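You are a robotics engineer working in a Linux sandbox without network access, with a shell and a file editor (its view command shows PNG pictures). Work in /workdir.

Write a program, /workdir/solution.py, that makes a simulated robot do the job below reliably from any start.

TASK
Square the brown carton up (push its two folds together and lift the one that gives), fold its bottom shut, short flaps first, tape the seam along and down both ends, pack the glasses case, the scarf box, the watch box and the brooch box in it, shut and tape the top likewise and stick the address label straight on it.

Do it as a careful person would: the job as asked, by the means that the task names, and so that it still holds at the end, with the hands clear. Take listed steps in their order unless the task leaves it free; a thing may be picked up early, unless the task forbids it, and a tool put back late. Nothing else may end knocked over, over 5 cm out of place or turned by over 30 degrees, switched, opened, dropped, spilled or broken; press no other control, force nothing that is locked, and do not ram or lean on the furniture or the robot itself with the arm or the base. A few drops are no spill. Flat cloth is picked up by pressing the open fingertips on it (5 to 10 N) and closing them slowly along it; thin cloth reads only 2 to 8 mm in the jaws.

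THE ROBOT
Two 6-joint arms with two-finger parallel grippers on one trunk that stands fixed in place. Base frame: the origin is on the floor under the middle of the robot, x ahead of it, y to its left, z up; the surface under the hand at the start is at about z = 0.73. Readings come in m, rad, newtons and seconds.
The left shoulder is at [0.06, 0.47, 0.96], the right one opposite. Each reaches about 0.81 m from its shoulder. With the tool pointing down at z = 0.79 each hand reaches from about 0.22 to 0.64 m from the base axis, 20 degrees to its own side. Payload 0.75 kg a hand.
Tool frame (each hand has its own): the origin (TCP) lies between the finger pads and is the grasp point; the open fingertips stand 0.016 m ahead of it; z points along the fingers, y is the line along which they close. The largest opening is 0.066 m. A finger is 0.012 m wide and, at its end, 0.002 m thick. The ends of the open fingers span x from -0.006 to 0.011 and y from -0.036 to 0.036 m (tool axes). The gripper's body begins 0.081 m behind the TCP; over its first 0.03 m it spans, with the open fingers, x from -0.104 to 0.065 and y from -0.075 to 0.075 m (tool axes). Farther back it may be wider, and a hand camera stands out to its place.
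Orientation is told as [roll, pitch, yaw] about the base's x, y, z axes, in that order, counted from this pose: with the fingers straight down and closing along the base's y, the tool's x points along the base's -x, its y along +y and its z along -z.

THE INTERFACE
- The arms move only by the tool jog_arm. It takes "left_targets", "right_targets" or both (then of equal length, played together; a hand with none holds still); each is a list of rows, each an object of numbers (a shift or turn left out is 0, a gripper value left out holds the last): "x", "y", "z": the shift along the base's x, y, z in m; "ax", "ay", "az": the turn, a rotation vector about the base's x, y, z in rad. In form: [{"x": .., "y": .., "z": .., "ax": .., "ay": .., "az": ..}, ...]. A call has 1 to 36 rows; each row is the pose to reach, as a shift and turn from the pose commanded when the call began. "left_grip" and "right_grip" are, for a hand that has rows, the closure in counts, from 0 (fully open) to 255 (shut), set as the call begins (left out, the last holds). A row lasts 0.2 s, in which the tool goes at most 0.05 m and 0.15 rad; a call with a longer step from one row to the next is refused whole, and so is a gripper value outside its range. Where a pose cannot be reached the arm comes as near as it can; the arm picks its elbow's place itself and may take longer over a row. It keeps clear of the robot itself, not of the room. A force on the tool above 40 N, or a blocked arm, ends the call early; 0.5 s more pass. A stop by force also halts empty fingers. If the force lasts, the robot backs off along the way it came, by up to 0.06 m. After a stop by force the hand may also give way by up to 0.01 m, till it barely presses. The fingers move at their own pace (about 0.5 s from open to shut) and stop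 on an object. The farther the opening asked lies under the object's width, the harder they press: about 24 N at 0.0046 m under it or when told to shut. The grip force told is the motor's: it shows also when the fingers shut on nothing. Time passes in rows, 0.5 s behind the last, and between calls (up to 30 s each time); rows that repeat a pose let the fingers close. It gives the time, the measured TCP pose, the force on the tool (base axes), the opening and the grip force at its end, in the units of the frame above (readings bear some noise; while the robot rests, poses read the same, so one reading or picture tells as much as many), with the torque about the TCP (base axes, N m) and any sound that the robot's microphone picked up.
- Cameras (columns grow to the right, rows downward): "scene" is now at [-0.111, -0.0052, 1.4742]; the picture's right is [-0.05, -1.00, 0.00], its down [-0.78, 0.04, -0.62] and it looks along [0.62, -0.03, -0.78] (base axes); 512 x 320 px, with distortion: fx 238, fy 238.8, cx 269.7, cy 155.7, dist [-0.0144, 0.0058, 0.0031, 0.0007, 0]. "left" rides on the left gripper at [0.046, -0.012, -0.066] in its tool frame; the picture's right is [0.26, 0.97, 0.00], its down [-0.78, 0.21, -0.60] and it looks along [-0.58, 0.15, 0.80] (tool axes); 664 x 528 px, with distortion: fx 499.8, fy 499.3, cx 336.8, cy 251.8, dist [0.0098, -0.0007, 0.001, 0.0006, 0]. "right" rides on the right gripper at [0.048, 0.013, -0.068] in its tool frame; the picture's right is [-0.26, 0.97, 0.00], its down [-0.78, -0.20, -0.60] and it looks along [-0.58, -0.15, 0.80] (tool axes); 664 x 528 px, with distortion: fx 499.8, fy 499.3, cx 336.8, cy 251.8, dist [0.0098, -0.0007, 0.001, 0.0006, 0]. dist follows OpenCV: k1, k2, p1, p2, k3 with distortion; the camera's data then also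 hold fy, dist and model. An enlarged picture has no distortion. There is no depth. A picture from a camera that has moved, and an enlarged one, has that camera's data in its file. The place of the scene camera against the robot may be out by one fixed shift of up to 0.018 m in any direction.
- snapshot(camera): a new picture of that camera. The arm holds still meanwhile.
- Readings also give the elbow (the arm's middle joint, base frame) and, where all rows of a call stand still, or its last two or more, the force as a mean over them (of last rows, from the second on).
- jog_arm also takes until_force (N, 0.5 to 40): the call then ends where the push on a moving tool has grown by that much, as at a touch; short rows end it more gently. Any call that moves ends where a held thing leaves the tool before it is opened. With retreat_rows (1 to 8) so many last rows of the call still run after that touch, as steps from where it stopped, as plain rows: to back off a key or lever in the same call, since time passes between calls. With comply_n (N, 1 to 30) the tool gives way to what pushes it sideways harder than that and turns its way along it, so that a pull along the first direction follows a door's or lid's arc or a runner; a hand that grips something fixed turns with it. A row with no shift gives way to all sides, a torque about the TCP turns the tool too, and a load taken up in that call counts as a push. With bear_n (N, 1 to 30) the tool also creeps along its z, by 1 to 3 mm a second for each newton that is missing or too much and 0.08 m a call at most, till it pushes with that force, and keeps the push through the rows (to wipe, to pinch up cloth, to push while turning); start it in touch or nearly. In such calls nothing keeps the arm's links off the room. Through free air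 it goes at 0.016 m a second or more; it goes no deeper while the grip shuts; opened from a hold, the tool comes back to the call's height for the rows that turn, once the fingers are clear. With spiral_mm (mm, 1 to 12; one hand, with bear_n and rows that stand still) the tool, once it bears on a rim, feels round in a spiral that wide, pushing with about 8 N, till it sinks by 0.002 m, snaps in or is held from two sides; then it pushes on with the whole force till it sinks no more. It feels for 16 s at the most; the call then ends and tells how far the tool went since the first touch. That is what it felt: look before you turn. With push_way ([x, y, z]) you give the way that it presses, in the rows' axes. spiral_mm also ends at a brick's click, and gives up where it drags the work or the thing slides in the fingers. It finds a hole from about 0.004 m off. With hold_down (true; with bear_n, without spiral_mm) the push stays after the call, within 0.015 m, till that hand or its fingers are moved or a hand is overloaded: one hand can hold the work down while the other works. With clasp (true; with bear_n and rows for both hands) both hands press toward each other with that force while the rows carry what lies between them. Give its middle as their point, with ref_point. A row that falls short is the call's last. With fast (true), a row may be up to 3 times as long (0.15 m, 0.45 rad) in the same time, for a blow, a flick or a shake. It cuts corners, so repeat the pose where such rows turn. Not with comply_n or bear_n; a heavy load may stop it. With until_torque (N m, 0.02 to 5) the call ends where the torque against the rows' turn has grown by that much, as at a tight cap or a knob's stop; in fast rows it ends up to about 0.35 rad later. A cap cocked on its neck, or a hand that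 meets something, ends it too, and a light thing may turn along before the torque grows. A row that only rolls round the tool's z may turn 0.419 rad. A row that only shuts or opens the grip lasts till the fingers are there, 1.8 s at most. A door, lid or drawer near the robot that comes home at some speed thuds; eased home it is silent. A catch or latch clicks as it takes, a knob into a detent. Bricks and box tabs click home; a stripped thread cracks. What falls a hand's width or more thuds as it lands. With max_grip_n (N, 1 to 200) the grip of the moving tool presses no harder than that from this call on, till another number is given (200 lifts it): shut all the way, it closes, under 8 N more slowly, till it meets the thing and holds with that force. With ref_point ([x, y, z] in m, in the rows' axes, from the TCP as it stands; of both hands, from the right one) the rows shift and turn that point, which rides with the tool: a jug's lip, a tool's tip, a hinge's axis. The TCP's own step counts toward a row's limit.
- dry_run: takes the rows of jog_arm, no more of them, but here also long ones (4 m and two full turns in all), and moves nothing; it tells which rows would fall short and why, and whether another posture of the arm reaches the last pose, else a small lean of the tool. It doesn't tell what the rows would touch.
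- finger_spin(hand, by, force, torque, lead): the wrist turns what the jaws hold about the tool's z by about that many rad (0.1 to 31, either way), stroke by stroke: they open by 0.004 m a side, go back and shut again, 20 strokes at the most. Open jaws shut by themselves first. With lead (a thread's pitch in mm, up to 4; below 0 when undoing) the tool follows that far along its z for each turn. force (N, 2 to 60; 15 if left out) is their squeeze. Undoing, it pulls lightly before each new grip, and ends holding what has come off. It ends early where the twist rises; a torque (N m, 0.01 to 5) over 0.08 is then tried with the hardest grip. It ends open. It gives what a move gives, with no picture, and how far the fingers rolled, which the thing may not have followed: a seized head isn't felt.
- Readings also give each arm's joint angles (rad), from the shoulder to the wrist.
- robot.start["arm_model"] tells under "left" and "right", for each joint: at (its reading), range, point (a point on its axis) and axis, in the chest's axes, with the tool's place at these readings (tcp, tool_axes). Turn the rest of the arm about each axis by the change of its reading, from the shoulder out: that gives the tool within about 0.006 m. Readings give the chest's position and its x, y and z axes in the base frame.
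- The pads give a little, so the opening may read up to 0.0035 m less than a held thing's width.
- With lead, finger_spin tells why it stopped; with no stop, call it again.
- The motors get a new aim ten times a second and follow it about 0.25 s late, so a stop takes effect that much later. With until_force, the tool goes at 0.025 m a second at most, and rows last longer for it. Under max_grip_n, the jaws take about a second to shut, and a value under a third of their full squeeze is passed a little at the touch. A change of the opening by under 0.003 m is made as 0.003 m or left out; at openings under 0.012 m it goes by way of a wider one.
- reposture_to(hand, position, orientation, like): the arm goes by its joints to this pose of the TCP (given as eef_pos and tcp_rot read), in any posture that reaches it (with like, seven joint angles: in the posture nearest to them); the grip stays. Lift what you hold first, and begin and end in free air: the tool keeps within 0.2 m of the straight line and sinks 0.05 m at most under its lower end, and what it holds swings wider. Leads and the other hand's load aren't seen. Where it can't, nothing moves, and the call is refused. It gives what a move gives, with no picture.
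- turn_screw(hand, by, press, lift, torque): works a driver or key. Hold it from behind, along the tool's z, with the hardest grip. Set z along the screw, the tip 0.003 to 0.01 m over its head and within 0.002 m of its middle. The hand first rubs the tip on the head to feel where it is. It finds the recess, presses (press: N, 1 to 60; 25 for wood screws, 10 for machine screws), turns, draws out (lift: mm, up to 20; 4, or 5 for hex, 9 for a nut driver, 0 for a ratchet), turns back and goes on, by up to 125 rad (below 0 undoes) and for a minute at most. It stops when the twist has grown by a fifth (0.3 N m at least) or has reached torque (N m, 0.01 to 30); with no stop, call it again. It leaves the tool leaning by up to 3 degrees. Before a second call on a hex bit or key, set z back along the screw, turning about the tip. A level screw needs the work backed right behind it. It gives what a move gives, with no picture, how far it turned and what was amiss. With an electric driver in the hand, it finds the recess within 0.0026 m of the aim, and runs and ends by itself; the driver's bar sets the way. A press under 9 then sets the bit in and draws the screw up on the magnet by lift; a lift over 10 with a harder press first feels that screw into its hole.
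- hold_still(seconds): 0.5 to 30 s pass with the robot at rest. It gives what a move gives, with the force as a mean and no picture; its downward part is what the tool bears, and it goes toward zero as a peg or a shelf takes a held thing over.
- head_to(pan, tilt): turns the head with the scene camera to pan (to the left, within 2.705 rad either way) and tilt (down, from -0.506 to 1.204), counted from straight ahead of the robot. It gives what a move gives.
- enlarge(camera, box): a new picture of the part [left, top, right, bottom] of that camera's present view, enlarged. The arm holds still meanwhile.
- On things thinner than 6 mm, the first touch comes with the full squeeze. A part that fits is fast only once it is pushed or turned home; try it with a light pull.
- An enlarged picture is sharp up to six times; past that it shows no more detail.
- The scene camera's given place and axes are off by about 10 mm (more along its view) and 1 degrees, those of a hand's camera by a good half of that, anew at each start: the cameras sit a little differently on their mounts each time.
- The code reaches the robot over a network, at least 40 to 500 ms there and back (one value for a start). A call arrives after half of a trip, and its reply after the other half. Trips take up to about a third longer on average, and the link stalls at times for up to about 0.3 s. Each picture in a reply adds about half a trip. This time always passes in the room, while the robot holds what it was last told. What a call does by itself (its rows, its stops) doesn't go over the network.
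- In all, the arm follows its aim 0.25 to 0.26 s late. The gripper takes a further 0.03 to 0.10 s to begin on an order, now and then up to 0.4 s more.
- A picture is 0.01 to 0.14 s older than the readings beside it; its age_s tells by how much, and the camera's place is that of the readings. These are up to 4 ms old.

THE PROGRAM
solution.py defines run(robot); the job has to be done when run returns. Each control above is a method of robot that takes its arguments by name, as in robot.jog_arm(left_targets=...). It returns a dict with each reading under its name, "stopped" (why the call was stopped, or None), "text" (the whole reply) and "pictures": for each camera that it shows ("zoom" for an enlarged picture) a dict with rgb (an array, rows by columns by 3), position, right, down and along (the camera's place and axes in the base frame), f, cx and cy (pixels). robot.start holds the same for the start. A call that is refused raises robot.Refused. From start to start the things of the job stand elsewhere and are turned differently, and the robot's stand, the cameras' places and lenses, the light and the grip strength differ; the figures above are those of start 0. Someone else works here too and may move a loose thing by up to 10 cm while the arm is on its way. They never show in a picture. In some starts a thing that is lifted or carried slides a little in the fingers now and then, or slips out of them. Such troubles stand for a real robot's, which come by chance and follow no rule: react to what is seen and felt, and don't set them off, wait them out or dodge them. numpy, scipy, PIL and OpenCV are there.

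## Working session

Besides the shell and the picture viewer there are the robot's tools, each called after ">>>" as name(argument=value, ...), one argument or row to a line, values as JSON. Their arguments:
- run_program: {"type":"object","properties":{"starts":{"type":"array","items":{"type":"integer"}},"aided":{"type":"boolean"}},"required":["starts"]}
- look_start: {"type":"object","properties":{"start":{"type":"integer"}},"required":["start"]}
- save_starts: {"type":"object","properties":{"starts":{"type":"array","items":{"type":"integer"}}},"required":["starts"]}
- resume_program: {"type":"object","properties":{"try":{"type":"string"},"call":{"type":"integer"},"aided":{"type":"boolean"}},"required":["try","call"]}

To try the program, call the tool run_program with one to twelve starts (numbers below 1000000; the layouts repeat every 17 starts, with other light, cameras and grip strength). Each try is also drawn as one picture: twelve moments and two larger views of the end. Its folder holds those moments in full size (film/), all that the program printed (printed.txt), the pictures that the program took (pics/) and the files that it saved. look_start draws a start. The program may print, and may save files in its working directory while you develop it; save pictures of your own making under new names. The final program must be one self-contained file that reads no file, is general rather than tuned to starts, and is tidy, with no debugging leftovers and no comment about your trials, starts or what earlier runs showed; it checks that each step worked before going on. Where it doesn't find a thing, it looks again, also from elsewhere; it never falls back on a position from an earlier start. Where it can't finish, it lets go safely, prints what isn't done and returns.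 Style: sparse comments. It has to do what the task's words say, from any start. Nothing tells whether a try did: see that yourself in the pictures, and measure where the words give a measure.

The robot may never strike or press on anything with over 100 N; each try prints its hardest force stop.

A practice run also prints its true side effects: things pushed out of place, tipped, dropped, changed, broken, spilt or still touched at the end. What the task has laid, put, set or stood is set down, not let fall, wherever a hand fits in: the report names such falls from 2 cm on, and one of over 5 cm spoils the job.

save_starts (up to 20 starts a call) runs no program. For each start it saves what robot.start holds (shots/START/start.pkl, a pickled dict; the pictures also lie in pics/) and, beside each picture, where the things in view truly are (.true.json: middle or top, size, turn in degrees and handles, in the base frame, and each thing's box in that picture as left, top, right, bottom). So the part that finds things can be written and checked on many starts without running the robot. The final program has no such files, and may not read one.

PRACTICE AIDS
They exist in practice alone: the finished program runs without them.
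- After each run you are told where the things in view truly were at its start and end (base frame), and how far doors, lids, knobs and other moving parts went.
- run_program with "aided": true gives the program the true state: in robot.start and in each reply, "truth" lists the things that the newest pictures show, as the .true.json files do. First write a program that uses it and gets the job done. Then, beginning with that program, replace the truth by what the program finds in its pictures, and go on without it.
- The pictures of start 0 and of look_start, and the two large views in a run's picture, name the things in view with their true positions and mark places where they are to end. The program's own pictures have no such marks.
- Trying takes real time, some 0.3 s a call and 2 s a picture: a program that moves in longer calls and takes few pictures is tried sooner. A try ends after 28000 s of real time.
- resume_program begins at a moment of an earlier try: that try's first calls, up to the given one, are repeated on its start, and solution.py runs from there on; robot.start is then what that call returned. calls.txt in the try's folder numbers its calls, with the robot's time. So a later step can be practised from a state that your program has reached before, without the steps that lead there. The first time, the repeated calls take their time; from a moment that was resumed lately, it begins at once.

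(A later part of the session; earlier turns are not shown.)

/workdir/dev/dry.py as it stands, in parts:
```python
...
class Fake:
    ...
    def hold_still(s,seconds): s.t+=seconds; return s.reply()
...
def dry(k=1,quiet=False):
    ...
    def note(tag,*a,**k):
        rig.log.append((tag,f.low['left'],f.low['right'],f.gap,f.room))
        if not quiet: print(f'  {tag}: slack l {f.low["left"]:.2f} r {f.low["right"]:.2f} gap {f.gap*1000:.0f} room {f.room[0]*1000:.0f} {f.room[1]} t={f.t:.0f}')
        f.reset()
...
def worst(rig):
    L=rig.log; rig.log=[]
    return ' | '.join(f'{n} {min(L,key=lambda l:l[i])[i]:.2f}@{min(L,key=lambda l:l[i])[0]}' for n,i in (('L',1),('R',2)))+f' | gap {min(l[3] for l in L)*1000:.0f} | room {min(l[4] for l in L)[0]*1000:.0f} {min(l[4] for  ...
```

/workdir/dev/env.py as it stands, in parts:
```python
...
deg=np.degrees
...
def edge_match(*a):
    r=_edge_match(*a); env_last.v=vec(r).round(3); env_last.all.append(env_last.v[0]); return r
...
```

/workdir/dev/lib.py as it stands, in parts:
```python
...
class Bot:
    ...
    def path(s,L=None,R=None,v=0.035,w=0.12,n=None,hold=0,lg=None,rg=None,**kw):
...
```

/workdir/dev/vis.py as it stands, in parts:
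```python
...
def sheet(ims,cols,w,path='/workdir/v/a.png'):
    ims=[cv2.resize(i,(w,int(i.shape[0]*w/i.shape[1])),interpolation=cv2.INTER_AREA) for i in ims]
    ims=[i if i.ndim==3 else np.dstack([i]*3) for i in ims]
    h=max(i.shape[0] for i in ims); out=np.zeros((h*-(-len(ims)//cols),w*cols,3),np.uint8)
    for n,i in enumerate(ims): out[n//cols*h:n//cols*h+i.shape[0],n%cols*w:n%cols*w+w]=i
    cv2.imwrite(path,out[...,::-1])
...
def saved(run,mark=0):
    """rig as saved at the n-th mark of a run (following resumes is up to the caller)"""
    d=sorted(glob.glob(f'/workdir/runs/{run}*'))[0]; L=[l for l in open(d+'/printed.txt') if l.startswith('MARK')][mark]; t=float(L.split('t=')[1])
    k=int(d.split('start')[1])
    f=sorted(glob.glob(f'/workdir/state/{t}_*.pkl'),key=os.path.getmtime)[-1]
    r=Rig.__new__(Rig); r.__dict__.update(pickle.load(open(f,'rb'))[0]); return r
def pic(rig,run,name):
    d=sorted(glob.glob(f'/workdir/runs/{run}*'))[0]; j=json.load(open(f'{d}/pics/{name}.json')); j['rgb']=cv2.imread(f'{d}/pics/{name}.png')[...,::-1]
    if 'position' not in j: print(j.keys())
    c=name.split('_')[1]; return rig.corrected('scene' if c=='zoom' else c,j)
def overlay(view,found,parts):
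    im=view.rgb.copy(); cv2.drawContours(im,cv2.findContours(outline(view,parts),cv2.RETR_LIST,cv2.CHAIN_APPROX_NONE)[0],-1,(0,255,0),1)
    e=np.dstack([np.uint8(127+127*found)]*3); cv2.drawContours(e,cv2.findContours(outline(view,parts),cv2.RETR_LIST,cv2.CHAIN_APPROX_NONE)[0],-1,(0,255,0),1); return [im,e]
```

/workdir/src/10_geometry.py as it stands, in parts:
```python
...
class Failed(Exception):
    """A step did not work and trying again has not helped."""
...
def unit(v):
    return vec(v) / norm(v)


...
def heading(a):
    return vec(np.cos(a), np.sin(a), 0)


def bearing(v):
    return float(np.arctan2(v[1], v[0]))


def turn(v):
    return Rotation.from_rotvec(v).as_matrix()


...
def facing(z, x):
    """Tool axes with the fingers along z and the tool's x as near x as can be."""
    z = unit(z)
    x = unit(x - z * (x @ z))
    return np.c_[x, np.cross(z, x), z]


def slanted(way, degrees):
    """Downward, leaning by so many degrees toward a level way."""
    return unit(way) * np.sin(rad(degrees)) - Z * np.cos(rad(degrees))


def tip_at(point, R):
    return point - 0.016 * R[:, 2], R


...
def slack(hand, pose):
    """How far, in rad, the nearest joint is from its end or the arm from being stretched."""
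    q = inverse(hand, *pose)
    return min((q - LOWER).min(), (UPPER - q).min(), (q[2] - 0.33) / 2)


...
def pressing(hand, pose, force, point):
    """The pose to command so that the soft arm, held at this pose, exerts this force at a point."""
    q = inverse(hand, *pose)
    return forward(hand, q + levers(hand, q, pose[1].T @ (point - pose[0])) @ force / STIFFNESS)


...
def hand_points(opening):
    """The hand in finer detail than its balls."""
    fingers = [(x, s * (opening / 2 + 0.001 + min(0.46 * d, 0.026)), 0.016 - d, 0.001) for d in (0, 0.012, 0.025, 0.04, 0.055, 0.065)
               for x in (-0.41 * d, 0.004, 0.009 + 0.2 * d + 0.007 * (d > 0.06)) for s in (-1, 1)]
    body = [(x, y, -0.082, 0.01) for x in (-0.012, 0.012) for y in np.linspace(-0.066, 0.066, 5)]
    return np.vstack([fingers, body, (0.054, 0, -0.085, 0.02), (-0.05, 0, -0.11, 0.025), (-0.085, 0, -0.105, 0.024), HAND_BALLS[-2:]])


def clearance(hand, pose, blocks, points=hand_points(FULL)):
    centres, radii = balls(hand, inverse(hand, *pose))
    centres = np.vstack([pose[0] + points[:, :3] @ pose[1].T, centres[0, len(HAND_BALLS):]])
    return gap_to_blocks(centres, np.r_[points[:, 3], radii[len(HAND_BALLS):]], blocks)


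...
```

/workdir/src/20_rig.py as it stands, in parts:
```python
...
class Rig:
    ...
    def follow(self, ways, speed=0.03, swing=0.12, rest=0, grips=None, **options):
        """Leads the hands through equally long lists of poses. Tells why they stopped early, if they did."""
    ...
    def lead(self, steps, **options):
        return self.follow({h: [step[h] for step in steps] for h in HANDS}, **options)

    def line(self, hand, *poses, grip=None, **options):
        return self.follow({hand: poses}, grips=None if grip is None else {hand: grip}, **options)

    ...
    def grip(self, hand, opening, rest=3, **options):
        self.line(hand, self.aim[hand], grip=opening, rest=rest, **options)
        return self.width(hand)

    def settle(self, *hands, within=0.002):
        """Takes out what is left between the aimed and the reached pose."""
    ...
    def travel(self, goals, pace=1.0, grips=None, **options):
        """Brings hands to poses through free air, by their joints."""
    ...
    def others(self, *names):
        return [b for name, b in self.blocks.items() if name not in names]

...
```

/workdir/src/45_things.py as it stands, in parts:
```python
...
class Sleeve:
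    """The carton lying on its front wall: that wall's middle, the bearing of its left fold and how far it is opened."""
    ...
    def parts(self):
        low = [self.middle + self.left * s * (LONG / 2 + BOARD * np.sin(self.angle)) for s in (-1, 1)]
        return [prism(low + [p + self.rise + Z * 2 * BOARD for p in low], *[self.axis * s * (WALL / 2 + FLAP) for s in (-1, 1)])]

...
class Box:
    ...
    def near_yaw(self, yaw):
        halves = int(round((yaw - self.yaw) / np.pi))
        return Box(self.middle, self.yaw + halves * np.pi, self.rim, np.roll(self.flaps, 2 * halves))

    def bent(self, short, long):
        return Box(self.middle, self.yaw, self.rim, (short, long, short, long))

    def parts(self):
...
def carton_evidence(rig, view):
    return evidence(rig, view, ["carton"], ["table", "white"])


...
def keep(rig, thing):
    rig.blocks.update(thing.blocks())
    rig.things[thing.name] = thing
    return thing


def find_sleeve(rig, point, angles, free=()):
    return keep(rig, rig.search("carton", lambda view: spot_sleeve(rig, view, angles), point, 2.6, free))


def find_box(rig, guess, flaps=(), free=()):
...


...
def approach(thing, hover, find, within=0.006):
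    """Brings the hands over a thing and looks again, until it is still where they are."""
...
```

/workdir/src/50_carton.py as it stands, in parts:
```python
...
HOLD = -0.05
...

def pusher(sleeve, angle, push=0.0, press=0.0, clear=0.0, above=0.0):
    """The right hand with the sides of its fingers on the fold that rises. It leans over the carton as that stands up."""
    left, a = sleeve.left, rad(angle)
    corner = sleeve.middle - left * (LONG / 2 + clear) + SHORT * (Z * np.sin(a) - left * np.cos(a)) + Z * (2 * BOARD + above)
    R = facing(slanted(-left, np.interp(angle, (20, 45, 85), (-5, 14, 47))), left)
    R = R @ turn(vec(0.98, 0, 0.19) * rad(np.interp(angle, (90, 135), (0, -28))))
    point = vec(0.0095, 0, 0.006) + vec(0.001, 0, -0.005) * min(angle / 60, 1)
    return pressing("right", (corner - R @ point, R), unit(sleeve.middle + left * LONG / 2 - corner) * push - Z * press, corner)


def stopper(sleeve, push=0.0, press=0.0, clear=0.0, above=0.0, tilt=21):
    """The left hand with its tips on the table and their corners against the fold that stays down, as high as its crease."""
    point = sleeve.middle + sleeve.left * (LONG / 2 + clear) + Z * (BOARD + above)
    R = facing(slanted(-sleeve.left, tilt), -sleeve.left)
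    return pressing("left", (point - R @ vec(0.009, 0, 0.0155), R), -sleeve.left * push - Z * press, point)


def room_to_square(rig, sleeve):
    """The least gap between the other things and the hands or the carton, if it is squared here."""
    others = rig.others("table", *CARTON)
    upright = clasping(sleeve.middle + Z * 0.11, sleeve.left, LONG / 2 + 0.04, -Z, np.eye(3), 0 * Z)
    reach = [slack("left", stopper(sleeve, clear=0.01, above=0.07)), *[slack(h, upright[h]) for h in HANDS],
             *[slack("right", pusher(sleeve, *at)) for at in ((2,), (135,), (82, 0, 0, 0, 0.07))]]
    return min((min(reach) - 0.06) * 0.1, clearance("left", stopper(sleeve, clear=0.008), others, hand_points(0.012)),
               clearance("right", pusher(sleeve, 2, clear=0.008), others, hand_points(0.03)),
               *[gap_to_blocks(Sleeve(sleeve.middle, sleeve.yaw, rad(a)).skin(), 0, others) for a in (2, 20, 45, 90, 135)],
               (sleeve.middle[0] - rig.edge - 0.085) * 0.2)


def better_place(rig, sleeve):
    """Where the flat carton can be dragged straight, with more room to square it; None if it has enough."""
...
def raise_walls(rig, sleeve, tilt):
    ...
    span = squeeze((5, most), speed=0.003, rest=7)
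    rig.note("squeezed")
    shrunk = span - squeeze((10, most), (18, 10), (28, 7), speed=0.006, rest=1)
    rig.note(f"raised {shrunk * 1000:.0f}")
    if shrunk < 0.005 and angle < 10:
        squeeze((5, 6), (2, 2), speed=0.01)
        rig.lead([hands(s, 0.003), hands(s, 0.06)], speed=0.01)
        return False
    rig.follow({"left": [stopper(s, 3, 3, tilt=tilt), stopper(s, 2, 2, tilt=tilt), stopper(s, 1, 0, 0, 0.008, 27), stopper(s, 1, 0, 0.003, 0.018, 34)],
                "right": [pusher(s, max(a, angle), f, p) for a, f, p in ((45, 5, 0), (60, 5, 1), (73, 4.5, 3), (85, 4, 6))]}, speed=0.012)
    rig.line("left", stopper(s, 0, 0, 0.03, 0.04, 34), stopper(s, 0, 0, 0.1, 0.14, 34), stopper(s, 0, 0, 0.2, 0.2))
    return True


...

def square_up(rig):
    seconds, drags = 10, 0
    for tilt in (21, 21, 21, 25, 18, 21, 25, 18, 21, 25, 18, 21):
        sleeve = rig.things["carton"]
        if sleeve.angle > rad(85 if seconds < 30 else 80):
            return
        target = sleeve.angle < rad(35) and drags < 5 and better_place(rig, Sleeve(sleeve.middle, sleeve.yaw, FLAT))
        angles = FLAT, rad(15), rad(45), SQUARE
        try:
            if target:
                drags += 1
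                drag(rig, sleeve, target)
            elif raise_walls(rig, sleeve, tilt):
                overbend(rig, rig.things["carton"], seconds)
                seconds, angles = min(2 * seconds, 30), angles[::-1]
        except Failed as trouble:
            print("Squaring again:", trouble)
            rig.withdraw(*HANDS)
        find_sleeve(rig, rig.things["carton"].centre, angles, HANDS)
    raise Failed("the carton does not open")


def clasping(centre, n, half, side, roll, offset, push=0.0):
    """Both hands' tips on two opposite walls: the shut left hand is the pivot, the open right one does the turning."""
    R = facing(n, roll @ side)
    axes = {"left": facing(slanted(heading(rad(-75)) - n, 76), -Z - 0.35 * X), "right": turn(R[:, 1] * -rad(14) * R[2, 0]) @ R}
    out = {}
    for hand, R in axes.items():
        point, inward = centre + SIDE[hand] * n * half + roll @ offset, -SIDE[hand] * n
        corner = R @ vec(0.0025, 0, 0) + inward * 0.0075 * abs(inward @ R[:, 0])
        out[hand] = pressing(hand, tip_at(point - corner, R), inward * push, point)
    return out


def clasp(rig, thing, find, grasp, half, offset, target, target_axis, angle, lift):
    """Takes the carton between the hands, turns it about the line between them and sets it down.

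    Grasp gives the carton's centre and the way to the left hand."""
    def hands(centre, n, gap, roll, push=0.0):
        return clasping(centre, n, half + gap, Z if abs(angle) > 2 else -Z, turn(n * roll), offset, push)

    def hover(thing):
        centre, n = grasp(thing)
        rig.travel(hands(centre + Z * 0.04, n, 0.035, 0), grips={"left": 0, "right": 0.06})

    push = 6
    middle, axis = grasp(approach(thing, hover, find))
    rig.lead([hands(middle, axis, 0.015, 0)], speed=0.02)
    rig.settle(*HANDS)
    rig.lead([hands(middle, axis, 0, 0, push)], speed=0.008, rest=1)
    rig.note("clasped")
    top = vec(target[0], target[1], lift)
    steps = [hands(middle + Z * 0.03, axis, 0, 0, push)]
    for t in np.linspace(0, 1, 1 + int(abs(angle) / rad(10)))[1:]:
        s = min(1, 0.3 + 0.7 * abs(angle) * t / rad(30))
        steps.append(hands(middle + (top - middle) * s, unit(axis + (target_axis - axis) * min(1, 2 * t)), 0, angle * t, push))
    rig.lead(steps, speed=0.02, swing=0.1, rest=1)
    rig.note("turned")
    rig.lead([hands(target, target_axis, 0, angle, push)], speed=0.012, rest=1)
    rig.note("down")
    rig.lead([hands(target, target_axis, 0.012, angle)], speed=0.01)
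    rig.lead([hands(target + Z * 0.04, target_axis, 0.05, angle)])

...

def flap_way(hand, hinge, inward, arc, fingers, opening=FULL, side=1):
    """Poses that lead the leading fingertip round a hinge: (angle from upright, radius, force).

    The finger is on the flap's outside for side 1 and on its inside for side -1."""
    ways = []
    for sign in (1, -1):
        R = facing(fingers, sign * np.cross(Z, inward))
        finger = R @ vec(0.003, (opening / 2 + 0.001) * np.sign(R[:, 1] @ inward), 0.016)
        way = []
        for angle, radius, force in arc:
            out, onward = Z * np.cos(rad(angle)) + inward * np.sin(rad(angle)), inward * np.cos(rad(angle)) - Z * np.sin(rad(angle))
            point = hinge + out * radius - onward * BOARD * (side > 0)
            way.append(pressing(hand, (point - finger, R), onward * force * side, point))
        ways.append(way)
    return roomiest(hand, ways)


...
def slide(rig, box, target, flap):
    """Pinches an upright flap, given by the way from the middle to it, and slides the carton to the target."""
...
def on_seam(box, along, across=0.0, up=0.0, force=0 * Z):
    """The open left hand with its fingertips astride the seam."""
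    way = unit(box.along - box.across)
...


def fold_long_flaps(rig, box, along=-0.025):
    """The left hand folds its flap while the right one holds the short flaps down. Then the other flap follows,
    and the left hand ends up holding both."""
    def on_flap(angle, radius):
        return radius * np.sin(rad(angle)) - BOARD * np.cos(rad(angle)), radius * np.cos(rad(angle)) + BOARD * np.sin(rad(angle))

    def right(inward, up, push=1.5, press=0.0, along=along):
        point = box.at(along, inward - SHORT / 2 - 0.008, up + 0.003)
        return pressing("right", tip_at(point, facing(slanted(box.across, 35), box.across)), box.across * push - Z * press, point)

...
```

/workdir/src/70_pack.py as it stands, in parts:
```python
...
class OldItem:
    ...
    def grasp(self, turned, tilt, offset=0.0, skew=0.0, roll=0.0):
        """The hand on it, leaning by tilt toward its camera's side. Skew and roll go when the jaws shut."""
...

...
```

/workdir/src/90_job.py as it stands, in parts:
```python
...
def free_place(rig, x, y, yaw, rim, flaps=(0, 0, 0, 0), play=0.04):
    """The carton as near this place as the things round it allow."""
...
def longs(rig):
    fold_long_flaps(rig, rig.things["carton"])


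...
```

```bash
cd /workdir && python3 - <<'E'
p='src/50_carton.py'; s=open(p).read()
a=s.index('def pusher'); b=s.index('def stopper')
s=s[:a]+'''def pusher(sleeve, angle, push=0.0, press=0.0, clear=0.0, above=0.0):
    """The right hand with its fingers' sides on the fold that rises.

    As the walls stand up it leans over them and bears down with one finger's edge, so that the carton does not slide."""
    left, a = sleeve.left, rad(angle)
    corner = sleeve.middle - left * (LONG / 2 + clear) + SHORT * (Z * np.sin(a) - left * np.cos(a)) + Z * (2 * BOARD + above)
    roll, slope = rad(np.interp(angle, (45, 85), (0, 45))), rad(np.interp(angle, (20, 45, 95, 135), (6, 25, 72, 64)))
    taper = np.arctan(0.2 * np.cos(roll) + 0.46 * np.sin(roll))
    normal = left * np.cos(slope) - Z * np.sin(slope)
    R = turn(normal * rad(np.interp(angle, (70, 135), (0, -30)))) @ facing(slanted(-left, np.degrees(slope - taper)), left) @ rz(-roll)
    back = np.interp(angle, (0, 60, 90), (0.01, 0.015, 0.028))
    point = vec(0.0075 + 0.2 * back, (0.016 + 0.46 * back) * min(roll * 4, 1), 0.016 - back)
    return pressing("right", (corner - R @ point, R), unit(sleeve.middle + left * LONG / 2 - corner) * push + normal * press, corner)


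'''+s[b:]
a=s.index('    rig.follow({"left": [stopper(s, 3, 3'); b=s.index('def square_up')
s=s[:a]+'''    rig.lead([{"left": stopper(s, back, max(0, 3 - 200 * up), clear, up, lean), "right": pusher(s, max(a, angle), push, press)}
              for a, push, press, back, clear, up, lean in
              ((45, 5, 0, 3, 0, 0, tilt), (60, 2, 2, 2, 0, 0, tilt), (73, 0, 4, 1.5, 0, 0.012, 27), (84, 0, 4, 1, 0, 0.035, 35),
               (95, 0, 4, 0.5, 0.008, 0.05, 40))], speed=0.01, rest=2)
    rig.note("stood")
    rig.line("left", stopper(s, 0, 0, 0.04, 0.07, 40), stopper(s, 0, 0, 0.1, 0.15, 34), stopper(s, 0, 0, 0.2, 0.2))
    return True


def overbend(rig, sleeve, seconds):
    """Bends the walls past square for a while, so that they spring back to square."""
    rig.note("alone")
    rig.line("right", *[pusher(sleeve, a, 0, 4) for a in (100, 110, 120, 128)], pusher(sleeve, 135, 0, 6), speed=0.012, rest=2)
    rig.note("overbent")
    rig.robot.hold_still(seconds=seconds)
    rig.line("right", *[pusher(sleeve, a, above=0.016 * min(1, (135 - a) / 25)) for a in (125, 110, 95, 85)],
             pusher(sleeve, 82, clear=0.04, above=0.07), speed=0.02)


'''+s[b:]
a=s.index('def clasping'); b=s.index('def flap_way')
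s=s[:a]+'''def clasping(centre, n, half, side, roll, offset, push=0.0):
    """Both hands' tips on two opposite walls: the shut left hand is the pivot, the open right one does the turning."""
    R = facing(n, roll @ side)
    axes = {"left": facing(slanted(heading(rad(-75)) - 1.5 * n, 81), -Z - 0.35 * X), "right": turn(R[:, 1] * -rad(10) * R[2, 0]) @ R}
    out = {}
    for hand, R in axes.items():
        point, inward = centre + SIDE[hand] * n * half + roll @ offset, -SIDE[hand] * n
        corner = R @ vec(0.0045, 0, 0) + inward * 0.005 * abs(inward @ R[:, 0])
        out[hand] = pressing(hand, tip_at(point - corner, R), inward * push, point)
    return out


def clasp(rig, thing, find, grasp, half, target, target_axis, angle, lift):
    """Takes the carton between the hands, turns it about the line between them and sets it down.

    Grasp gives the carton's centre, the way to the left hand, the right hand's x and how far the tips are off the centre."""
    def hands(centre, n, gap, roll, push=0.0):
        swung = rz(bearing(n) - bearing(axis))
        return clasping(centre, n, half + gap, swung @ side, turn(n * roll), swung @ offset, push)

    def hover(thing):
        nonlocal middle, axis, side, offset
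        middle, axis, side, offset = grasp(thing)
        rig.travel(hands(middle + Z * 0.04, axis, 0.03, 0), grips={"left": 0, "right": 0.06})

    push = 6
    middle, axis, side, offset = grasp(thing)
    middle, axis, side, offset = grasp(approach(thing, hover, find))
    rig.lead([hands(middle, axis, 0.012, 0)], speed=0.02)
    rig.settle(*HANDS)
    rig.lead([hands(middle, axis, 0, 0, push)], speed=0.008, rest=1)
    rig.note("clasped")
    top = vec(target[0], target[1], lift)
    steps = [hands(middle + Z * 0.03, axis, 0, 0, push)]
    for t in np.linspace(0, 1, 1 + int(abs(angle) / rad(10)))[1:]:
        s = min(1, 0.3 + 0.7 * abs(angle) * t / rad(30))
        steps.append(hands(middle + (top - middle) * s, unit(axis + (target_axis - axis) * min(1, 2 * t)), 0, angle * t, push))
    rig.lead(steps, speed=0.02, swing=0.1, rest=1)
    rig.note("turned")
    rig.lead([hands(target, target_axis, 0, angle, push)], speed=0.012, rest=1)
    rig.note("down")
    rig.lead([hands(target, target_axis, 0.012, angle)], speed=0.01)
    rig.lead([hands(target + Z * 0.04, target_axis, 0.05, angle)])


def lying_grasp(sleeve):
    return sleeve.centre, sleeve.left, -sleeve.axis, Z * 0.018 - sleeve.axis * 0.022


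def stand_on_top(rig, sleeve, place):
    """Stands the squared carton on its top flaps, with its long side from left to right."""
    clasp(rig, sleeve, lambda s: find_sleeve(rig, s.centre, [SQUARE], HANDS), lying_grasp, LONG / 2 + BOARD,
          vec(place[0], place[1], TABLE + FLAP + WALL / 2), Y, np.pi / 2, 0.91)
    return find_box(rig, Box(place, np.pi / 2, TABLE + FLAP + WALL + 0.001), free=HANDS)


def turn_over(rig, box, place):
    clasp(rig, box, lambda b: find_box(rig, b, free=HANDS), lambda b: (b.at(0, 0, -WALL / 2), b.across, Z, -Z * 0.022), SHORT / 2 + BOARD,
          place.at(0, 0, 0.003 - WALL / 2), place.across, -np.pi, 0.925)
    return find_box(rig, place, free=HANDS)


'''+s[b:]
s=s.replace("upright = clasping(sleeve.middle + Z * 0.11, sleeve.left, LONG / 2 + 0.04, -Z, np.eye(3), 0 * Z)",
"upright = clasping(sleeve.middle + Z * 0.11 - sleeve.axis * 0.02, sleeve.left, LONG / 2 + 0.03, -sleeve.axis, np.eye(3), 0 * Z)")
open(p,'w').write(s)
E
cat > /tmp/b.py <<'E'
import sys; sys.path.insert(0,'/workdir/dev')
from dry import *
for k in range(16):
    rig=dry(k,True); s=rig.things['sleeve']; t=better_place(rig,s); o=f'{k} {s.middle[:2]} {deg(s.yaw):.0f} room {room_to_square(rig,s)*1000:.0f}'
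    if t: s=t; o+=f' -> {s.middle[:2]} {room_to_square(rig,s)*1000:.0f}'
    o+=' R '+' '.join('%.2f'%slack('right',pusher(s,a,0,4)) for a in (45,73,95,110,135))+' L %.2f %.0f'%(slack('left',stopper(s,0,0,.008,.05,40)),1000*clearance('left',stopper(s,0,0,.008,.05,40),rig.others('table',*CARTON),hand_points(.012)))
    s=Sleeve(s.middle,s.yaw,SQUARE); keep(rig,s); env.find_sleeve=lambda rig,*a,**k:s
    try: stand_on_top(rig,s,free_place(rig,.41,-.18,90,HIGH_RIM).middle); print(o,worst(rig))
    except Failed as e: print(o,e)
E
python3 /tmp/b.py; python3 dev/t13.py | grep turn
```

```text
0 [ 0.35  -0.173] 101 room 4 R 0.78 0.85 0.78 0.78 0.78 L 0.11 25 L 0.19@clasped | R 0.41@clasped | gap 219 | room 23 r:handle@clasped
1 [ 0.434 -0.142] 89 room 6 R 0.77 0.69 0.59 0.56 0.55 L 0.39 27 L 0.40@clasped | R 0.40@clasped | gap 216 | room 12 r:roll's sides@clasped
2 [ 0.448 -0.082] 97 room -3 -> [ 0.428 -0.102] 6 R 0.70 0.63 0.53 0.51 0.50 L 0.34 24 L 0.44@clasped | R 0.35@clasped | gap 216 | room 18 l:watch box@clasped
3 [ 0.481 -0.144] 89 room 6 R 0.67 0.60 0.49 0.47 0.46 L 0.27 27 L 0.32@clasped | R 0.34@clasped | gap 212 | room 13 r:roll's sides@clasped
4 [ 0.376 -0.094] 85 room -5 -> [ 0.396 -0.134] 13 R 0.71 0.76 0.54 0.60 0.56 L 0.43 25 L 0.43@clasped | R 0.45@clasped | gap 216 | room 19 l:watch box@clasped
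5 [ 0.491 -0.143] 90 room 6 R 0.64 0.57 0.47 0.45 0.44 L 0.25 27 L 0.31@clasped | R 0.32@clasped | gap 211 | room 14 r:roll's sides@clasped
6 [ 0.493 -0.14 ] 91 room 6 R 0.63 0.56 0.46 0.44 0.43 L 0.26 27 L 0.31@clasped | R 0.31@clasped | gap 211 | room 12 r:roll's sides@clasped
7 [ 0.305 -0.181] 104 room -37 -> [ 0.355 -0.131] -4 R 0.82 0.78 0.71 0.70 0.70 L 0.08 18 L 0.18@clasped | R 0.39@clasped | gap 216 | room 6 r:roll's sides@clasped
8 [ 0.484 -0.143] 90 room -3 -> [ 0.434 -0.173] 11 R 0.79 0.73 0.64 0.63 0.62 L 0.32 25 L 0.36@clasped | R 0.40@clasped | gap 216 | room 18 l:watch box@clasped
9 [ 0.415 -0.103] 117 room -10 -> [ 0.435 -0.083] -1 R 0.47 0.50 0.50 0.52 0.56 L -0.01 24 L 0.14@clasped | R 0.09@clasped | gap 216 | room 7 r:roll@clasped
10 [ 0.471 -0.124] 92 room -18 -> [ 0.381 -0.134] 6 R 0.84 0.77 0.62 0.64 0.62 L 0.35 26 L 0.43@clasped | R 0.44@clasped | gap 216 | room 22 l:watch box@clasped
11 [ 0.484 -0.155] 88 room 3 R 0.68 0.61 0.51 0.49 0.48 L 0.21 27 L 0.29@clasped | R 0.35@clasped | gap 211 | room 13 r:roll's sides@clasped
12 [ 0.532 -0.184] 88 room -22 -> [ 0.392 -0.214] 11 R 0.78 0.85 0.73 0.76 0.75 L 0.30 25 L 0.35@clasped | R 0.44@clasped | gap 216 | room 27 l:glasses case@clasped
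13 [ 0.482 -0.192] 104 room -18 -> [ 0.442 -0.192] -4 R 0.67 0.69 0.68 0.69 0.71 L 0.25 22 L 0.35@clasped | R 0.25@clasped | gap 216 | room 5 r:roll's sides@clasped
14 [ 0.442 -0.091] 88 room 0 -> [ 0.382 -0.111] 11 R 0.72 0.74 0.54 0.58 0.55 L 0.42 25 L 0.45@down | R 0.45@clasped | gap 216 | room 18 l:watch box@clasped
15 [ 0.483 -0.148] 89 room 6 R 0.67 0.60 0.50 0.48 0.47 L 0.25 27 L 0.31@clasped | R 0.34@clasped | gap 211 | room 13 r:roll's sides@clasped
   turn     L 0.12@down | R 0.07@down | gap 135 | room 29 r:roll@down
   turn     L 0.16@down | R -0.01@down | gap 139 | room 33 l:glasses case@down
   turn     L 0.10@down | R 0.13@down | gap 132 | room 30 l:glasses case@clasped
```

>>> run_program(
  starts=[1,7],
  aided=true,
)

```text
start 1: the program ran to its end; ended at 294 s after 136 calls; force stops 0; side effects: none; picture: runs/075_start1/film.png
truly, at the start (base frame, m): brown carton middle [0.437, -0.145, 0.732], turned -90.0 degrees; glasses case middle [0.403, 0.105, 0.748], turned -89.0 degrees; brown carton inside top [0.392, -0.145, 0.818], turned -90.0 degrees; scarf box middle [0.487, 0.105, 0.745], turned -92.0 degrees; watch box middle [0.303, 0.233, 0.75], turned -132.0 degrees; brooch box middle [0.282, 0.145, 0.744], turned -100.0 degrees; address label middle [0.6, 0.115, 0.805], turned -90.0 degrees; brown carton back bottom flap middle [0.343, -0.315, 0.742], turned to 0.0 degrees (shut 90.0, open 0.0); brown carton back wall middle [0.437, -0.315, 0.742], turned to 178.0 degrees (shut 90.0, open 0.0); brown carton front bottom flap middle [0.343, -0.145, 0.732], turned to 0.0 degrees (shut 90.0, open 0.0); brown carton left bottom flap middle [0.347, -0.11, 0.739], turned to 0.0 degrees (shut 90.0, open 0.0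); brown carton left wall middle [0.437, -0.11, 0.739], turned to 2.0 degrees (shut 90.0, open 0.0); brown carton back top flap middle [0.531, -0.315, 0.742], turned to 0.0 degrees (shut 90.0, open 0.0); brown carton front top flap middle [0.531, -0.145, 0.732], turned to 0.0 degrees (shut 90.0, open 0.0); brown carton left top flap middle [0.527, -0.11, 0.739], turned to 0.0 degrees (shut 90.0, open 0.0); red tape gun middle [0.451, -0.566, 0.759], turned 10.0 degrees
truly, at the end (base frame, m): brown carton middle [0.422, -0.481, 0.866], turned -10.0 degrees; glasses case middle [0.403, 0.105, 0.748], turned -89.0 degrees; brown carton inside top [0.436, -0.395, 0.911], turned -10.0 degrees; scarf box middle [0.487, 0.105, 0.745], turned -92.0 degrees; brooch box middle [0.282, 0.145, 0.744], turned -100.0 degrees; address label middle [0.6, 0.115, 0.805], turned -90.0 degrees; brown carton front bottom flap middle [0.425, -0.457, 0.953], turned to 33.3 degrees (shut 90.0, open 0.0); brown carton right bottom flap middle [0.514, -0.408, 0.914], turned to 89.5 degrees (shut 90.0, open 0.0); brown carton left bottom flap middle [0.359, -0.382, 0.914], turned to 89.6 degrees (shut 90.0, open 0.0); brown carton back bottom flap middle [0.449, -0.322, 0.959], turned to 16.5 degrees (shut 90.0, open 0.0); brown carton left wall middle [0.316, -0.375, 0.866], turned to 89.9 degrees (shut 90.0, open 0.0); brown carton back wall middle [0.451, -0.31, 0.866], turned to 90.1 degrees (shut 90.0, open 0.0); brown carton right wall middle [0.556, -0.415, 0.866], turned to 89.9 degrees (shut 90.0, open 0.0); brown carton left top flap middle [0.316, -0.375, 0.777], turned to 0.0 degrees (shut 90.0, open 0.0); brown carton back top flap middle [0.451, -0.309, 0.773], turned to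 -0.4 degrees (shut 90.0, open 0.0); brown carton front top flap middle [0.422, -0.48, 0.773], turned to 1.4 degrees (shut 90.0, open 0.0)
truly, parts that move: brown carton back bottom flap turns from 90 (shut) to 0 (open) degrees: 0 at the start, -1.4 to 33.9 on the way, 16.5 at the end; brown carton back wall turns from 90 (shut) to 0 (open) degrees: 178 at the start, 45 to 178 on the way, 90.1 at the end; brown carton front bottom flap turns from 90 (shut) to 0 (open) degrees: 0 at the start, -18.8 to 73.1 on the way, 33.3 at the end; brown carton left bottom flap turns from 90 (shut) to 0 (open) degrees: 0 at the start, 0 to 147.9 on the way, 89.6 at the end; brown carton left wall turns from 90 (shut) to 0 (open) degrees: 2 at the start, 2 to 135 on the way, 89.9 at the end; brown carton back top flap turns from 90 (shut) to 0 (open) degrees: 0 at the start, -1.4 to 1.4 on the way, -0.4 at the end; brown carton front top flap turns from 90 (shut) to 0 (open) degrees: 0 at the start, 0 to 1.4 on the way, 1.4 at the end; brown carton left top flap turns from 90 (shut) to 0 (open) degrees: 0 at the start, 0 to 0 on the way, 0 at the end
.08 -0.  ] wall 85 B 0 -0 0 0 T 0 ? ? 0
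alone: c=[ 0.429 -0.144  0.818] long=[0.08 1.   0.03] up=[ 1.   -0.08  0.  ] wall 85 B 0 -0 ? 0 T ? ? 0 0
overbent:  wall 135 B ? -0 0 0 T ? -0 0 0
   fit [ 0.424 -0.143] 85 95 [0.557 0.751]
MARK square_up cpu 1 call 70 t=154.6
   fit [ 0.423 -0.155] 85 99 [0.915 0.769]
   fit [ 0.423 -0.153] 85 99 [0.914 0.76 ]
clasped: c=[ 0.429 -0.144  0.819] long=[0.09 1.   0.  ] up=[ 1.   -0.09  0.  ] wall 90 B 0 -0 0 0 T 0 -0 ? ?
turned: c=[ 0.404 -0.183  0.908] long=[-0.04  1.    0.03] up=[-0.    0.03 -1.  ] wall 87 B 0 -0 0 0 T 0 -0 ? ?
down: c=[ 0.407 -0.182  0.867] long=[-0.03  1.    0.01] up=[ 0.    0.01 -1.  ] wall 88 B 0 -0 0 0 T 0 -0 ? ?
   fit [ 0.405 -0.18 ] 91 [0. 0. 0. 0.] [0.937 0.779]
MARK stand cpu 2 call 90 t=187.9
   fit [ 0.407 -0.179] 90 [0. 0. 0. 0.] [0.937 0.832]
bent: c=[ 0.404 -0.181  0.866] long=[-0.04  1.    0.  ] up=[ 0.  0. -1.] wall 88 B 148 148 ? -1 T 0 -0 ? -1
   fit [ 0.403 -0.173] 91 [73.  0. 74.  0.] [0.943 0.834]
shorts [73.  0. 74.  0.]: c=[ 0.401 -0.175  0.866] long=[-0.04  1.   -0.  ] up=[ 0.  0. -1.] wall 88 B 90 90 -1 -1 T 0 -0 ? ?
   fit [ 0.403 -0.173] 90 [80.  0. 80.  0.] [0.966 0.601]
swung: c=[ 0.403 -0.176  0.868] long=[-0.92  0.38 -0.  ] up=[-0.01 -0.02 -1.  ] wall 88 B 90 90 -1 -1 T 0 ? 1 ?
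   fit [ 0.403 -0.176] 158 [80.  0. 80.  0.] [0.923 0.743]
MARK bottom_shorts cpu 2 call 110 t=238.8
   fit [ 0.404 -0.176] -22 [80.  0. 80.  0.] [0.934 0.64 ]
   [114]>> the right wrist leant on something, up to 18 N
wedged: c=[ 0.399 -0.178  0.868] long=[-0.93  0.37 -0.  ] up=[ 0.01  0.02 -1.  ] wall 89 B 97 104 -18 -1 T ? -0 ? 1
   [116]>> the right wrist leant on something, up to 8 N
   [117]>> the right wrist leant on something, up to 7 N
   [118]>> the right wrist leant on something, up to 6 N
left half: c=[ 0.401 -0.178  0.868] long=[-0.93  0.37 -0.  ] up=[ 0.01  0.02 -1.  ] wall 88 B 90 90 -19 34 T ? -0 ? 1
   [120]>> the right wrist leant on something, up to 6 N
left flat: c=[ 0.37  -0.242  0.866] long=[-0.97  0.24 -0.  ] up=[ 0. -0. -1.] wall 88 B 90 90 -8 17 T 0 ? ? 0
   fit [ 0.363 -0.236] -15 [90. 90. 90. -9.] [0.941 0.672]
folded: c=[ 0.403 -0.327  0.866] long=[-0.99  0.15  0.  ] up=[-0.  0. -1.] wall 92 B 92 90 73 17 T 0 ? ? 0
   fit [ 0.404 -0.323] -12 [90. 90. 90. 90.] [0.9   0.566]
held: c=[ 0.436 -0.395  0.866] long=[-0.99  0.17  0.  ] up=[-0.  0. -1.] wall 90 B 90 90 33 16 T 0 ? ? -0
   fit [ 0.436 -0.391] -11 [90. 90. 90. 90.] [0.904 0.647]
MARK longs cpu 2 call 136 t=293.7

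start 7: the program ran to its end; ended at 289 s after 147 calls; force stops 0; side effects: carton is still touched; carton left bottom is still touched; picture: runs/075_start7/film.png
truly, at the start (base frame, m): glasses case middle [0.357, 0.092, 0.748], turned -89.0 degrees; brown carton inside top [0.258, -0.192, 0.818], turned -76.0 degrees; scarf box middle [0.433, 0.111, 0.745], turned -85.0 degrees; watch box middle [0.274, 0.158, 0.75], turned 4.0 degrees; brooch box middle [0.34, 0.301, 0.744], turned -82.0 degrees; address label middle [0.531, 0.078, 0.805], turned -76.0 degrees; brown carton left top flap middle [0.38, -0.126, 0.739], turned to 0.0 degrees (shut 90.0, open 0.0); brown carton front top flap middle [0.392, -0.159, 0.732], turned to 0.0 degrees (shut 90.0, open 0.0); brown carton left wall middle [0.293, -0.148, 0.739], turned to 2.0 degrees (shut 90.0, open 0.0); label feeder middle [0.556, 0.084, 0.767], turned -76.0 degrees; phone bridge middle [0.467, 0.295, 0.747], turned -90.0 degrees; brown carton back top flap middle [0.433, -0.324, 0.742], turned to 0.0 degrees (shut 90.0, open 0.0); brown carton left bottom flap middle [0.205, -0.169, 0.739], turned to 0.0 degrees (shut 90.0, open 0.0); brown carton back wall middle [0.342, -0.347, 0.742], turned to 178.0 degrees (shut 90.0, open 0.0); brown carton front bottom flap middle [0.21, -0.204, 0.732], turned to 0.0 degrees (shut 90.0, open 0.0); light bar middle [0.467, 0.359, 0.752], turned 0.0 degrees
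truly, at the end (base frame, m): brown carton middle [0.418, -0.092, 0.924], turned -18.0 degrees; glasses case middle [0.371, 0.171, 0.748], turned -82.0 degrees; brown carton inside top [0.448, 0.0, 0.93], turned -18.0 degrees; scarf box middle [0.437, 0.126, 0.745], turned -86.0 degrees; watch box middle [0.274, 0.158, 0.75], turned 4.0 degrees; brooch box middle [0.34, 0.301, 0.744], turned -82.0 degrees; address label middle [0.538, 0.082, 0.805], turned -74.0 degrees; brown carton left bottom flap middle [0.363, 0.02, 0.912], turned to 120.0 degrees (shut 90.0, open 0.0); brown carton back wall middle [0.461, 0.061, 0.854], turned to 88.2 degrees (shut 90.0, open 0.0); brown carton left wall middle [0.324, 0.021, 0.889], turned to 91.8 degrees (shut 90.0, open 0.0); brown carton back bottom flap middle [0.473, 0.098, 0.94], turned to -1.4 degrees (shut 90.0, open 0.0); brown carton front top flap middle [0.407, -0.128, 0.838], turned to 1.0 degrees (shut 90.0, open 0.0); brown carton right bottom flap middle [0.52, -0.023, 0.933], turned to 89.3 degrees (shut 90.0, open 0.0); brown carton right wall middle [0.556, -0.053, 0.889], turned to 91.8 degrees (shut 90.0, open 0.0); brown carton front bottom flap middle [0.428, -0.062, 1.012], turned to -7.6 degrees (shut 90.0, open 0.0); brown carton right top flap middle [0.544, -0.087, 0.807], turned to 1.2 degrees (shut 90.0, open 0.0)
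truly, parts that move: brown carton left top flap turns from 90 (shut) to 0 (open) degrees: 0 at the start, -1.1 to 0.6 on the way, -1.1 at the end; brown carton front top flap turns from 90 (shut) to 0 (open) degrees: 0 at the start, 0 to 1.2 on the way, 1 at the end; brown carton left wall turns from 90 (shut) to 0 (open) degrees: 2 at the start, 2 to 135 on the way, 91.8 at the end; brown carton back top flap turns from 90 (shut) to 0 (open) degrees: 0 at the start, -1.1 to 10 on the way, 2.5 at the end; brown carton left bottom flap turns from 90 (shut) to 0 (open) degrees: 0 at the start, 0 to 147.8 on the way, 120 at the end; brown carton back wall turns from 90 (shut) to 0 (open) degrees: 178 at the start, 45 to 178 on the way, 88.2 at the end; brown carton front bottom flap turns from 90 (shut) to 0 (open) degrees: 0 at the start, -20.3 to 0.2 on the way, -7.6 at the end; brown carton back bottom flap turns from 90 (shut) to 0 (open) degrees: 0 at the start, -1.4 to 0.3 on the way, -1.4 at the end
 0 0 T 0 ? ? 0
raised 10:  wall 29 B 0 -0 0 0 T 0 ? ? 0
stood: c=[ 0.336 -0.132  0.818] long=[-0.15  0.99  0.01] up=[ 0.99  0.15 -0.  ] wall 88 B 0 -0 0 0 T 0 ? ? 0
alone: c=[ 0.336 -0.131  0.819] long=[-0.15  0.99  0.02] up=[ 0.99  0.15 -0.  ] wall 88 B 0 -0 0 0 T ? ? 0 0
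overbent:  wall 135 B ? -0 0 0 T ? -0 0 0
   fit [ 0.341 -0.137] 98 94 [0.984 0.451]
MARK square_up cpu 8 call 78 t=149.5
   fit [ 0.34  -0.136] 98 94 [0.979 0.491]
clasped: c=[ 0.336 -0.132  0.819] long=[-0.13  0.99 -0.  ] up=[0.99 0.13 0.  ] wall 90 B 1 -0 ? 0 T 1 -0 ? 0
turned: c=[ 0.4   -0.181  0.913] long=[-0.04  1.   -0.  ] up=[ 0. -0. -1.] wall 86 B 1 -0 0 0 T 1 -0 ? ?
down: c=[ 0.4  -0.18  0.87] long=[-0.03  1.    0.  ] up=[ 0.01  0.   -1.  ] wall 87 B 1 -0 0 0 T 1 -0 ? ?
   fit [ 0.403 -0.18 ] 92 [0. 0. 0. 0.] [0.904 0.747]
MARK stand cpu 1 call 93 t=172.2
   fit [ 0.403 -0.181] 92 [0. 0. 0. 0.] [0.907 0.779]
bent: c=[ 0.398 -0.18   0.866] long=[-0.04  1.    0.  ] up=[ 0.  0. -1.] wall 88 B 148 148 ? 0 T 1 -0 ? -1
   fit [ 0.402 -0.176] 92 [74.  0. 76.  0.] [0.945 0.772]
shorts [74.  0. 76.  0.]: c=[ 0.396 -0.176  0.866] long=[-0.04  1.   -0.  ] up=[ 0.  0. -1.] wall 88 B 90 90 0 0 T 1 -0 ? ?
   fit [ 0.403 -0.177] 92 [80.  0. 80.  0.] [0.962 0.583]
swung: c=[ 0.397 -0.172  0.869] long=[-0.92  0.38  0.  ] up=[-0.01 -0.02 -1.  ] wall 88 B 90 90 -1 0 T 1 ? 1 ?
   [115] miss carton #1 [0.857 0.759]
   [116] miss carton #2 [0.866 0.804]
   fit [ 0.402 -0.176] 158 [80.  0. 80.  0.] [0.894 0.835]
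MARK bottom_shorts cpu 3 call 119 t=227.0
   [121] miss carton #1 [0.857 0.644]
   [122] miss carton #2 [0.874 0.689]
   fit [ 0.403 -0.176] -22 [80.  0. 80.  0.] [0.894 0.833]
wedged: c=[ 0.465 -0.029  0.885] long=[-0.93  0.37  0.01] up=[-0.16 -0.39 -0.91] wall 92 B 90 90 0 0 T 1 ? 1 8
left half: c=[ 0.472 -0.041  0.876] long=[-0.92  0.4  -0.  ] up=[-0.07 -0.16 -0.99] wall 92 B 90 90 -20 0 T ? 1 1 ?
left flat: c=[ 0.437 -0.059  0.866] long=[-0.98  0.22  0.  ] up=[-0. -0. -1.] wall 88 B 110 90 -8 0 T -1 ? 1 ?
   fit [ 0.438 -0.06 ] -18 [90. 90. 90.  2.] [0.896 0.6  ]
folded: c=[ 0.44  -0.016  0.889] long=[-0.96  0.29  0.  ] up=[-0.12 -0.39 -0.91] wall 92 B 120 89 -8 -1 T ? 1 1 ?
   [145] miss carton #1 [0.69 0.53]
   [146] miss carton #2 [0.704 0.576]
FAILED in longs the carton is not seen as it should be ['longs:30', 'fold_long_flaps:382', 'find_box:248', '_s:111', 'search:309']
failed: c=[ 0.44  -0.016  0.889] long=[-0.96  0.29  0.01] up=[-0.12 -0.38 -0.92] wall 92 B 120 89 -8 -1 T ? ? 1 2
```

```bash
cd /workdir && python3 - <<'E'
p='src/50_carton.py'; s=open(p).read()
a=s.index('def fold_long_flaps')
s=s[:a]+'''def fold_long_flaps(rig, box, packed, along=-0.025):
    """Folds both long flaps flat and leaves the left hand holding them down.

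    In the packed carton the short flaps stay half up, so the right hand first holds these down for the left flap."""
    def on_flap(angle, radius):
        return radius * np.sin(rad(angle)) - BOARD * np.cos(rad(angle)), radius * np.cos(rad(angle)) + BOARD * np.sin(rad(angle))

    def right(inward, up, push=1.5, press=0.0, along=along):
        point = box.at(along, inward - SHORT / 2 - 0.008, up + 0.003)
        return pressing("right", tip_at(point, facing(slanted(box.across, 35), box.across)), box.across * push - Z * press, point)

    def left(inward, up, push=1.5, press=0.0):
        return on_seam(box, along, SHORT / 2 + 0.031 - inward, up - BOARD, -box.across * push - Z * press)

    def wedge(back, up, push=0.0):
        point = box.at(0, SHORT / 2 - 0.004 - back, up)
        return pressing("right", tip_at(point, facing(slanted(box.across, 56), -box.across)), box.across * push, point)

    def right_way():
        return [right(*s) for s in arc] + [right(*on_flap(a, 0.062), *more) for a, *more in ((60, 1, 2, -0.01), (75, 0.5, 4, 0.02), (90, 0, 9, 0.055))]

    def hover(seen):
        nonlocal box
        box = seen
        rig.travel({"left": left(*outside), "right": wedge(0.05, 0.11) if packed else right(*outside)}, grips=dict.fromkeys(HANDS, FULL))

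    outside = (-0.085 if packed else -0.035, 0.055, 0)
    arc = [on_flap(a, 0.07) for a in (-45, -30, -15, 0, 15, 30, 44)[0 if packed else 2:]]
    box = approach(box.near_yaw(0), hover, lambda b: find_box(rig, b, free=HANDS))
    if packed:
        rig.line("right", wedge(0.012, 0.04), speed=0.02)
        rig.settle(*HANDS)
        rig.line("right", wedge(0.008, 0), wedge(0.002, -0.018), speed=0.01, rest=1)
        rig.note("wedged")
        rig.follow({"left": [left(*s, 2) for s in arc], "right": [wedge(0.002, -0.018, 2 * (i > 0)) for i in range(len(arc))]}, speed=0.012)
        rig.follow({"left": [left(*arc[-1], 3, 1.5)], "right": [wedge(0.002, -0.018, 3)]}, rest=12)
        rig.grip("right", 0.02)
        rig.note("left half")
        rig.follow({"left": [left(*on_flap(a, 0.07), 1, 2) for a in (52, 60, 68)],
                    "right": [wedge(0.015, -0.01), wedge(0.04, 0.005), wedge(0.075, 0.028)]}, speed=0.012)
        rig.follow({"left": [left(*on_flap(a, 0.07), 0, f) for a, f in ((76, 3), (85, 5), (90, 8))],
                    "right": [wedge(0.11, 0.06), wedge(0.14, 0.09), wedge(0.17, 0.12)]}, speed=0.012)
        rig.note("left flat")
        if rig.tip("left")[2] > box.rim + 0.02:
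            raise Failed("the first long flap does not go down")
        box = find_box(rig, Box(box.middle, box.yaw, box.rim, (90, 90, 90, box.flaps[3])), [3])
        rig.go("right", right(*outside), grip=FULL)
        rig.line("left", left(0.065, BOARD, 0, 8), speed=0.01)
        rig.line("right", *right_way(), speed=0.012, rest=3)
    else:
        rig.settle(*HANDS)
        rig.follow({"left": [left(*s) for s in arc] + [left(*on_flap(a, 0.067), *more) for a, *more in ((60, 1, 2), (75, 0.5, 4), (90, 0, 8))],
                    "right": right_way()}, speed=0.01, rest=3)
    rig.note("folded")
    box = find_box(rig, box.bent(90, 90))
    rig.line("left", left(0.07, BOARD + 0.004, 0, 3), on_seam(box, HOLD + 0.015, 0.02, 0.005, -box.across - Z * 2),
             on_seam(box, HOLD, 0, 0.004, -box.across - Z * 2), speed=0.01, rest=1)
    rig.settle("left", within=0.006)
    rig.line("left", on_seam(box, HOLD, force=-Z * 9), speed=0.01, rest=1)
    rig.line("right", right(0.06, 0.04, 0, 0, 0.055), right(-0.03, 0.08, 0, 0, 0.055))
    rig.note("held")
    return find_box(rig, box)
'''
open(p,'w').write(s)
p='src/90_job.py'; s=open(p).read()
s=s.replace('fold_long_flaps(rig, rig.things["carton"])','fold_long_flaps(rig, rig.things["carton"], False)')
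open(p,'w').write(s)
E
ls runs/075_start7/pics | grep png | tail -22 | tr '\n' ' '; cat > /tmp/a.py <<'E'
import sys; sys.path.insert(0,'/workdir/dev')
from vis import *
ims=[]
r=saved('075_start7',3); b=r.things['carton']
for n in sys.argv[1:]:
    v=pic(r,'075_start7',n); f=carton_evidence(r,v); print(edge_match(v,f,b.parts())); ims+=overlay(v,f,b.parts())
sheet(ims,2,700)
E
sed -n 113,119p runs/075_start7/calls.txt
```

```text
108_zoom.png 111_zoom.png 115_zoom.png 120_zoom.png 124_zoom.png 125_zoom.png 129_zoom.png 134_zoom.png 138_zoom.png 139_zoom.png 141_zoom.png 145_zoom.png 146_zoom.png 148_zoom.png 154_zoom.png 160_zoom.png 163_zoom.png 164_zoom.png 171_zoom.png 172_zoom.png 173_zoom.png 174_zoom.png 113 217.0 s jog_arm
114 218.0 s jog_arm
115 218.0 s enlarge
116 219.0 s enlarge
117 225.5 s jog_arm
118 225.6 s enlarge
119 227.0 s hold_still
```

```bash
cd /workdir && python3 /tmp/a.py 138_zoom 141_zoom
```

```text
(np.float64(0.863926951284537), np.float64(0.7605045297051201))
(np.float64(0.8943490873944808), np.float64(0.8354530890470674))
```

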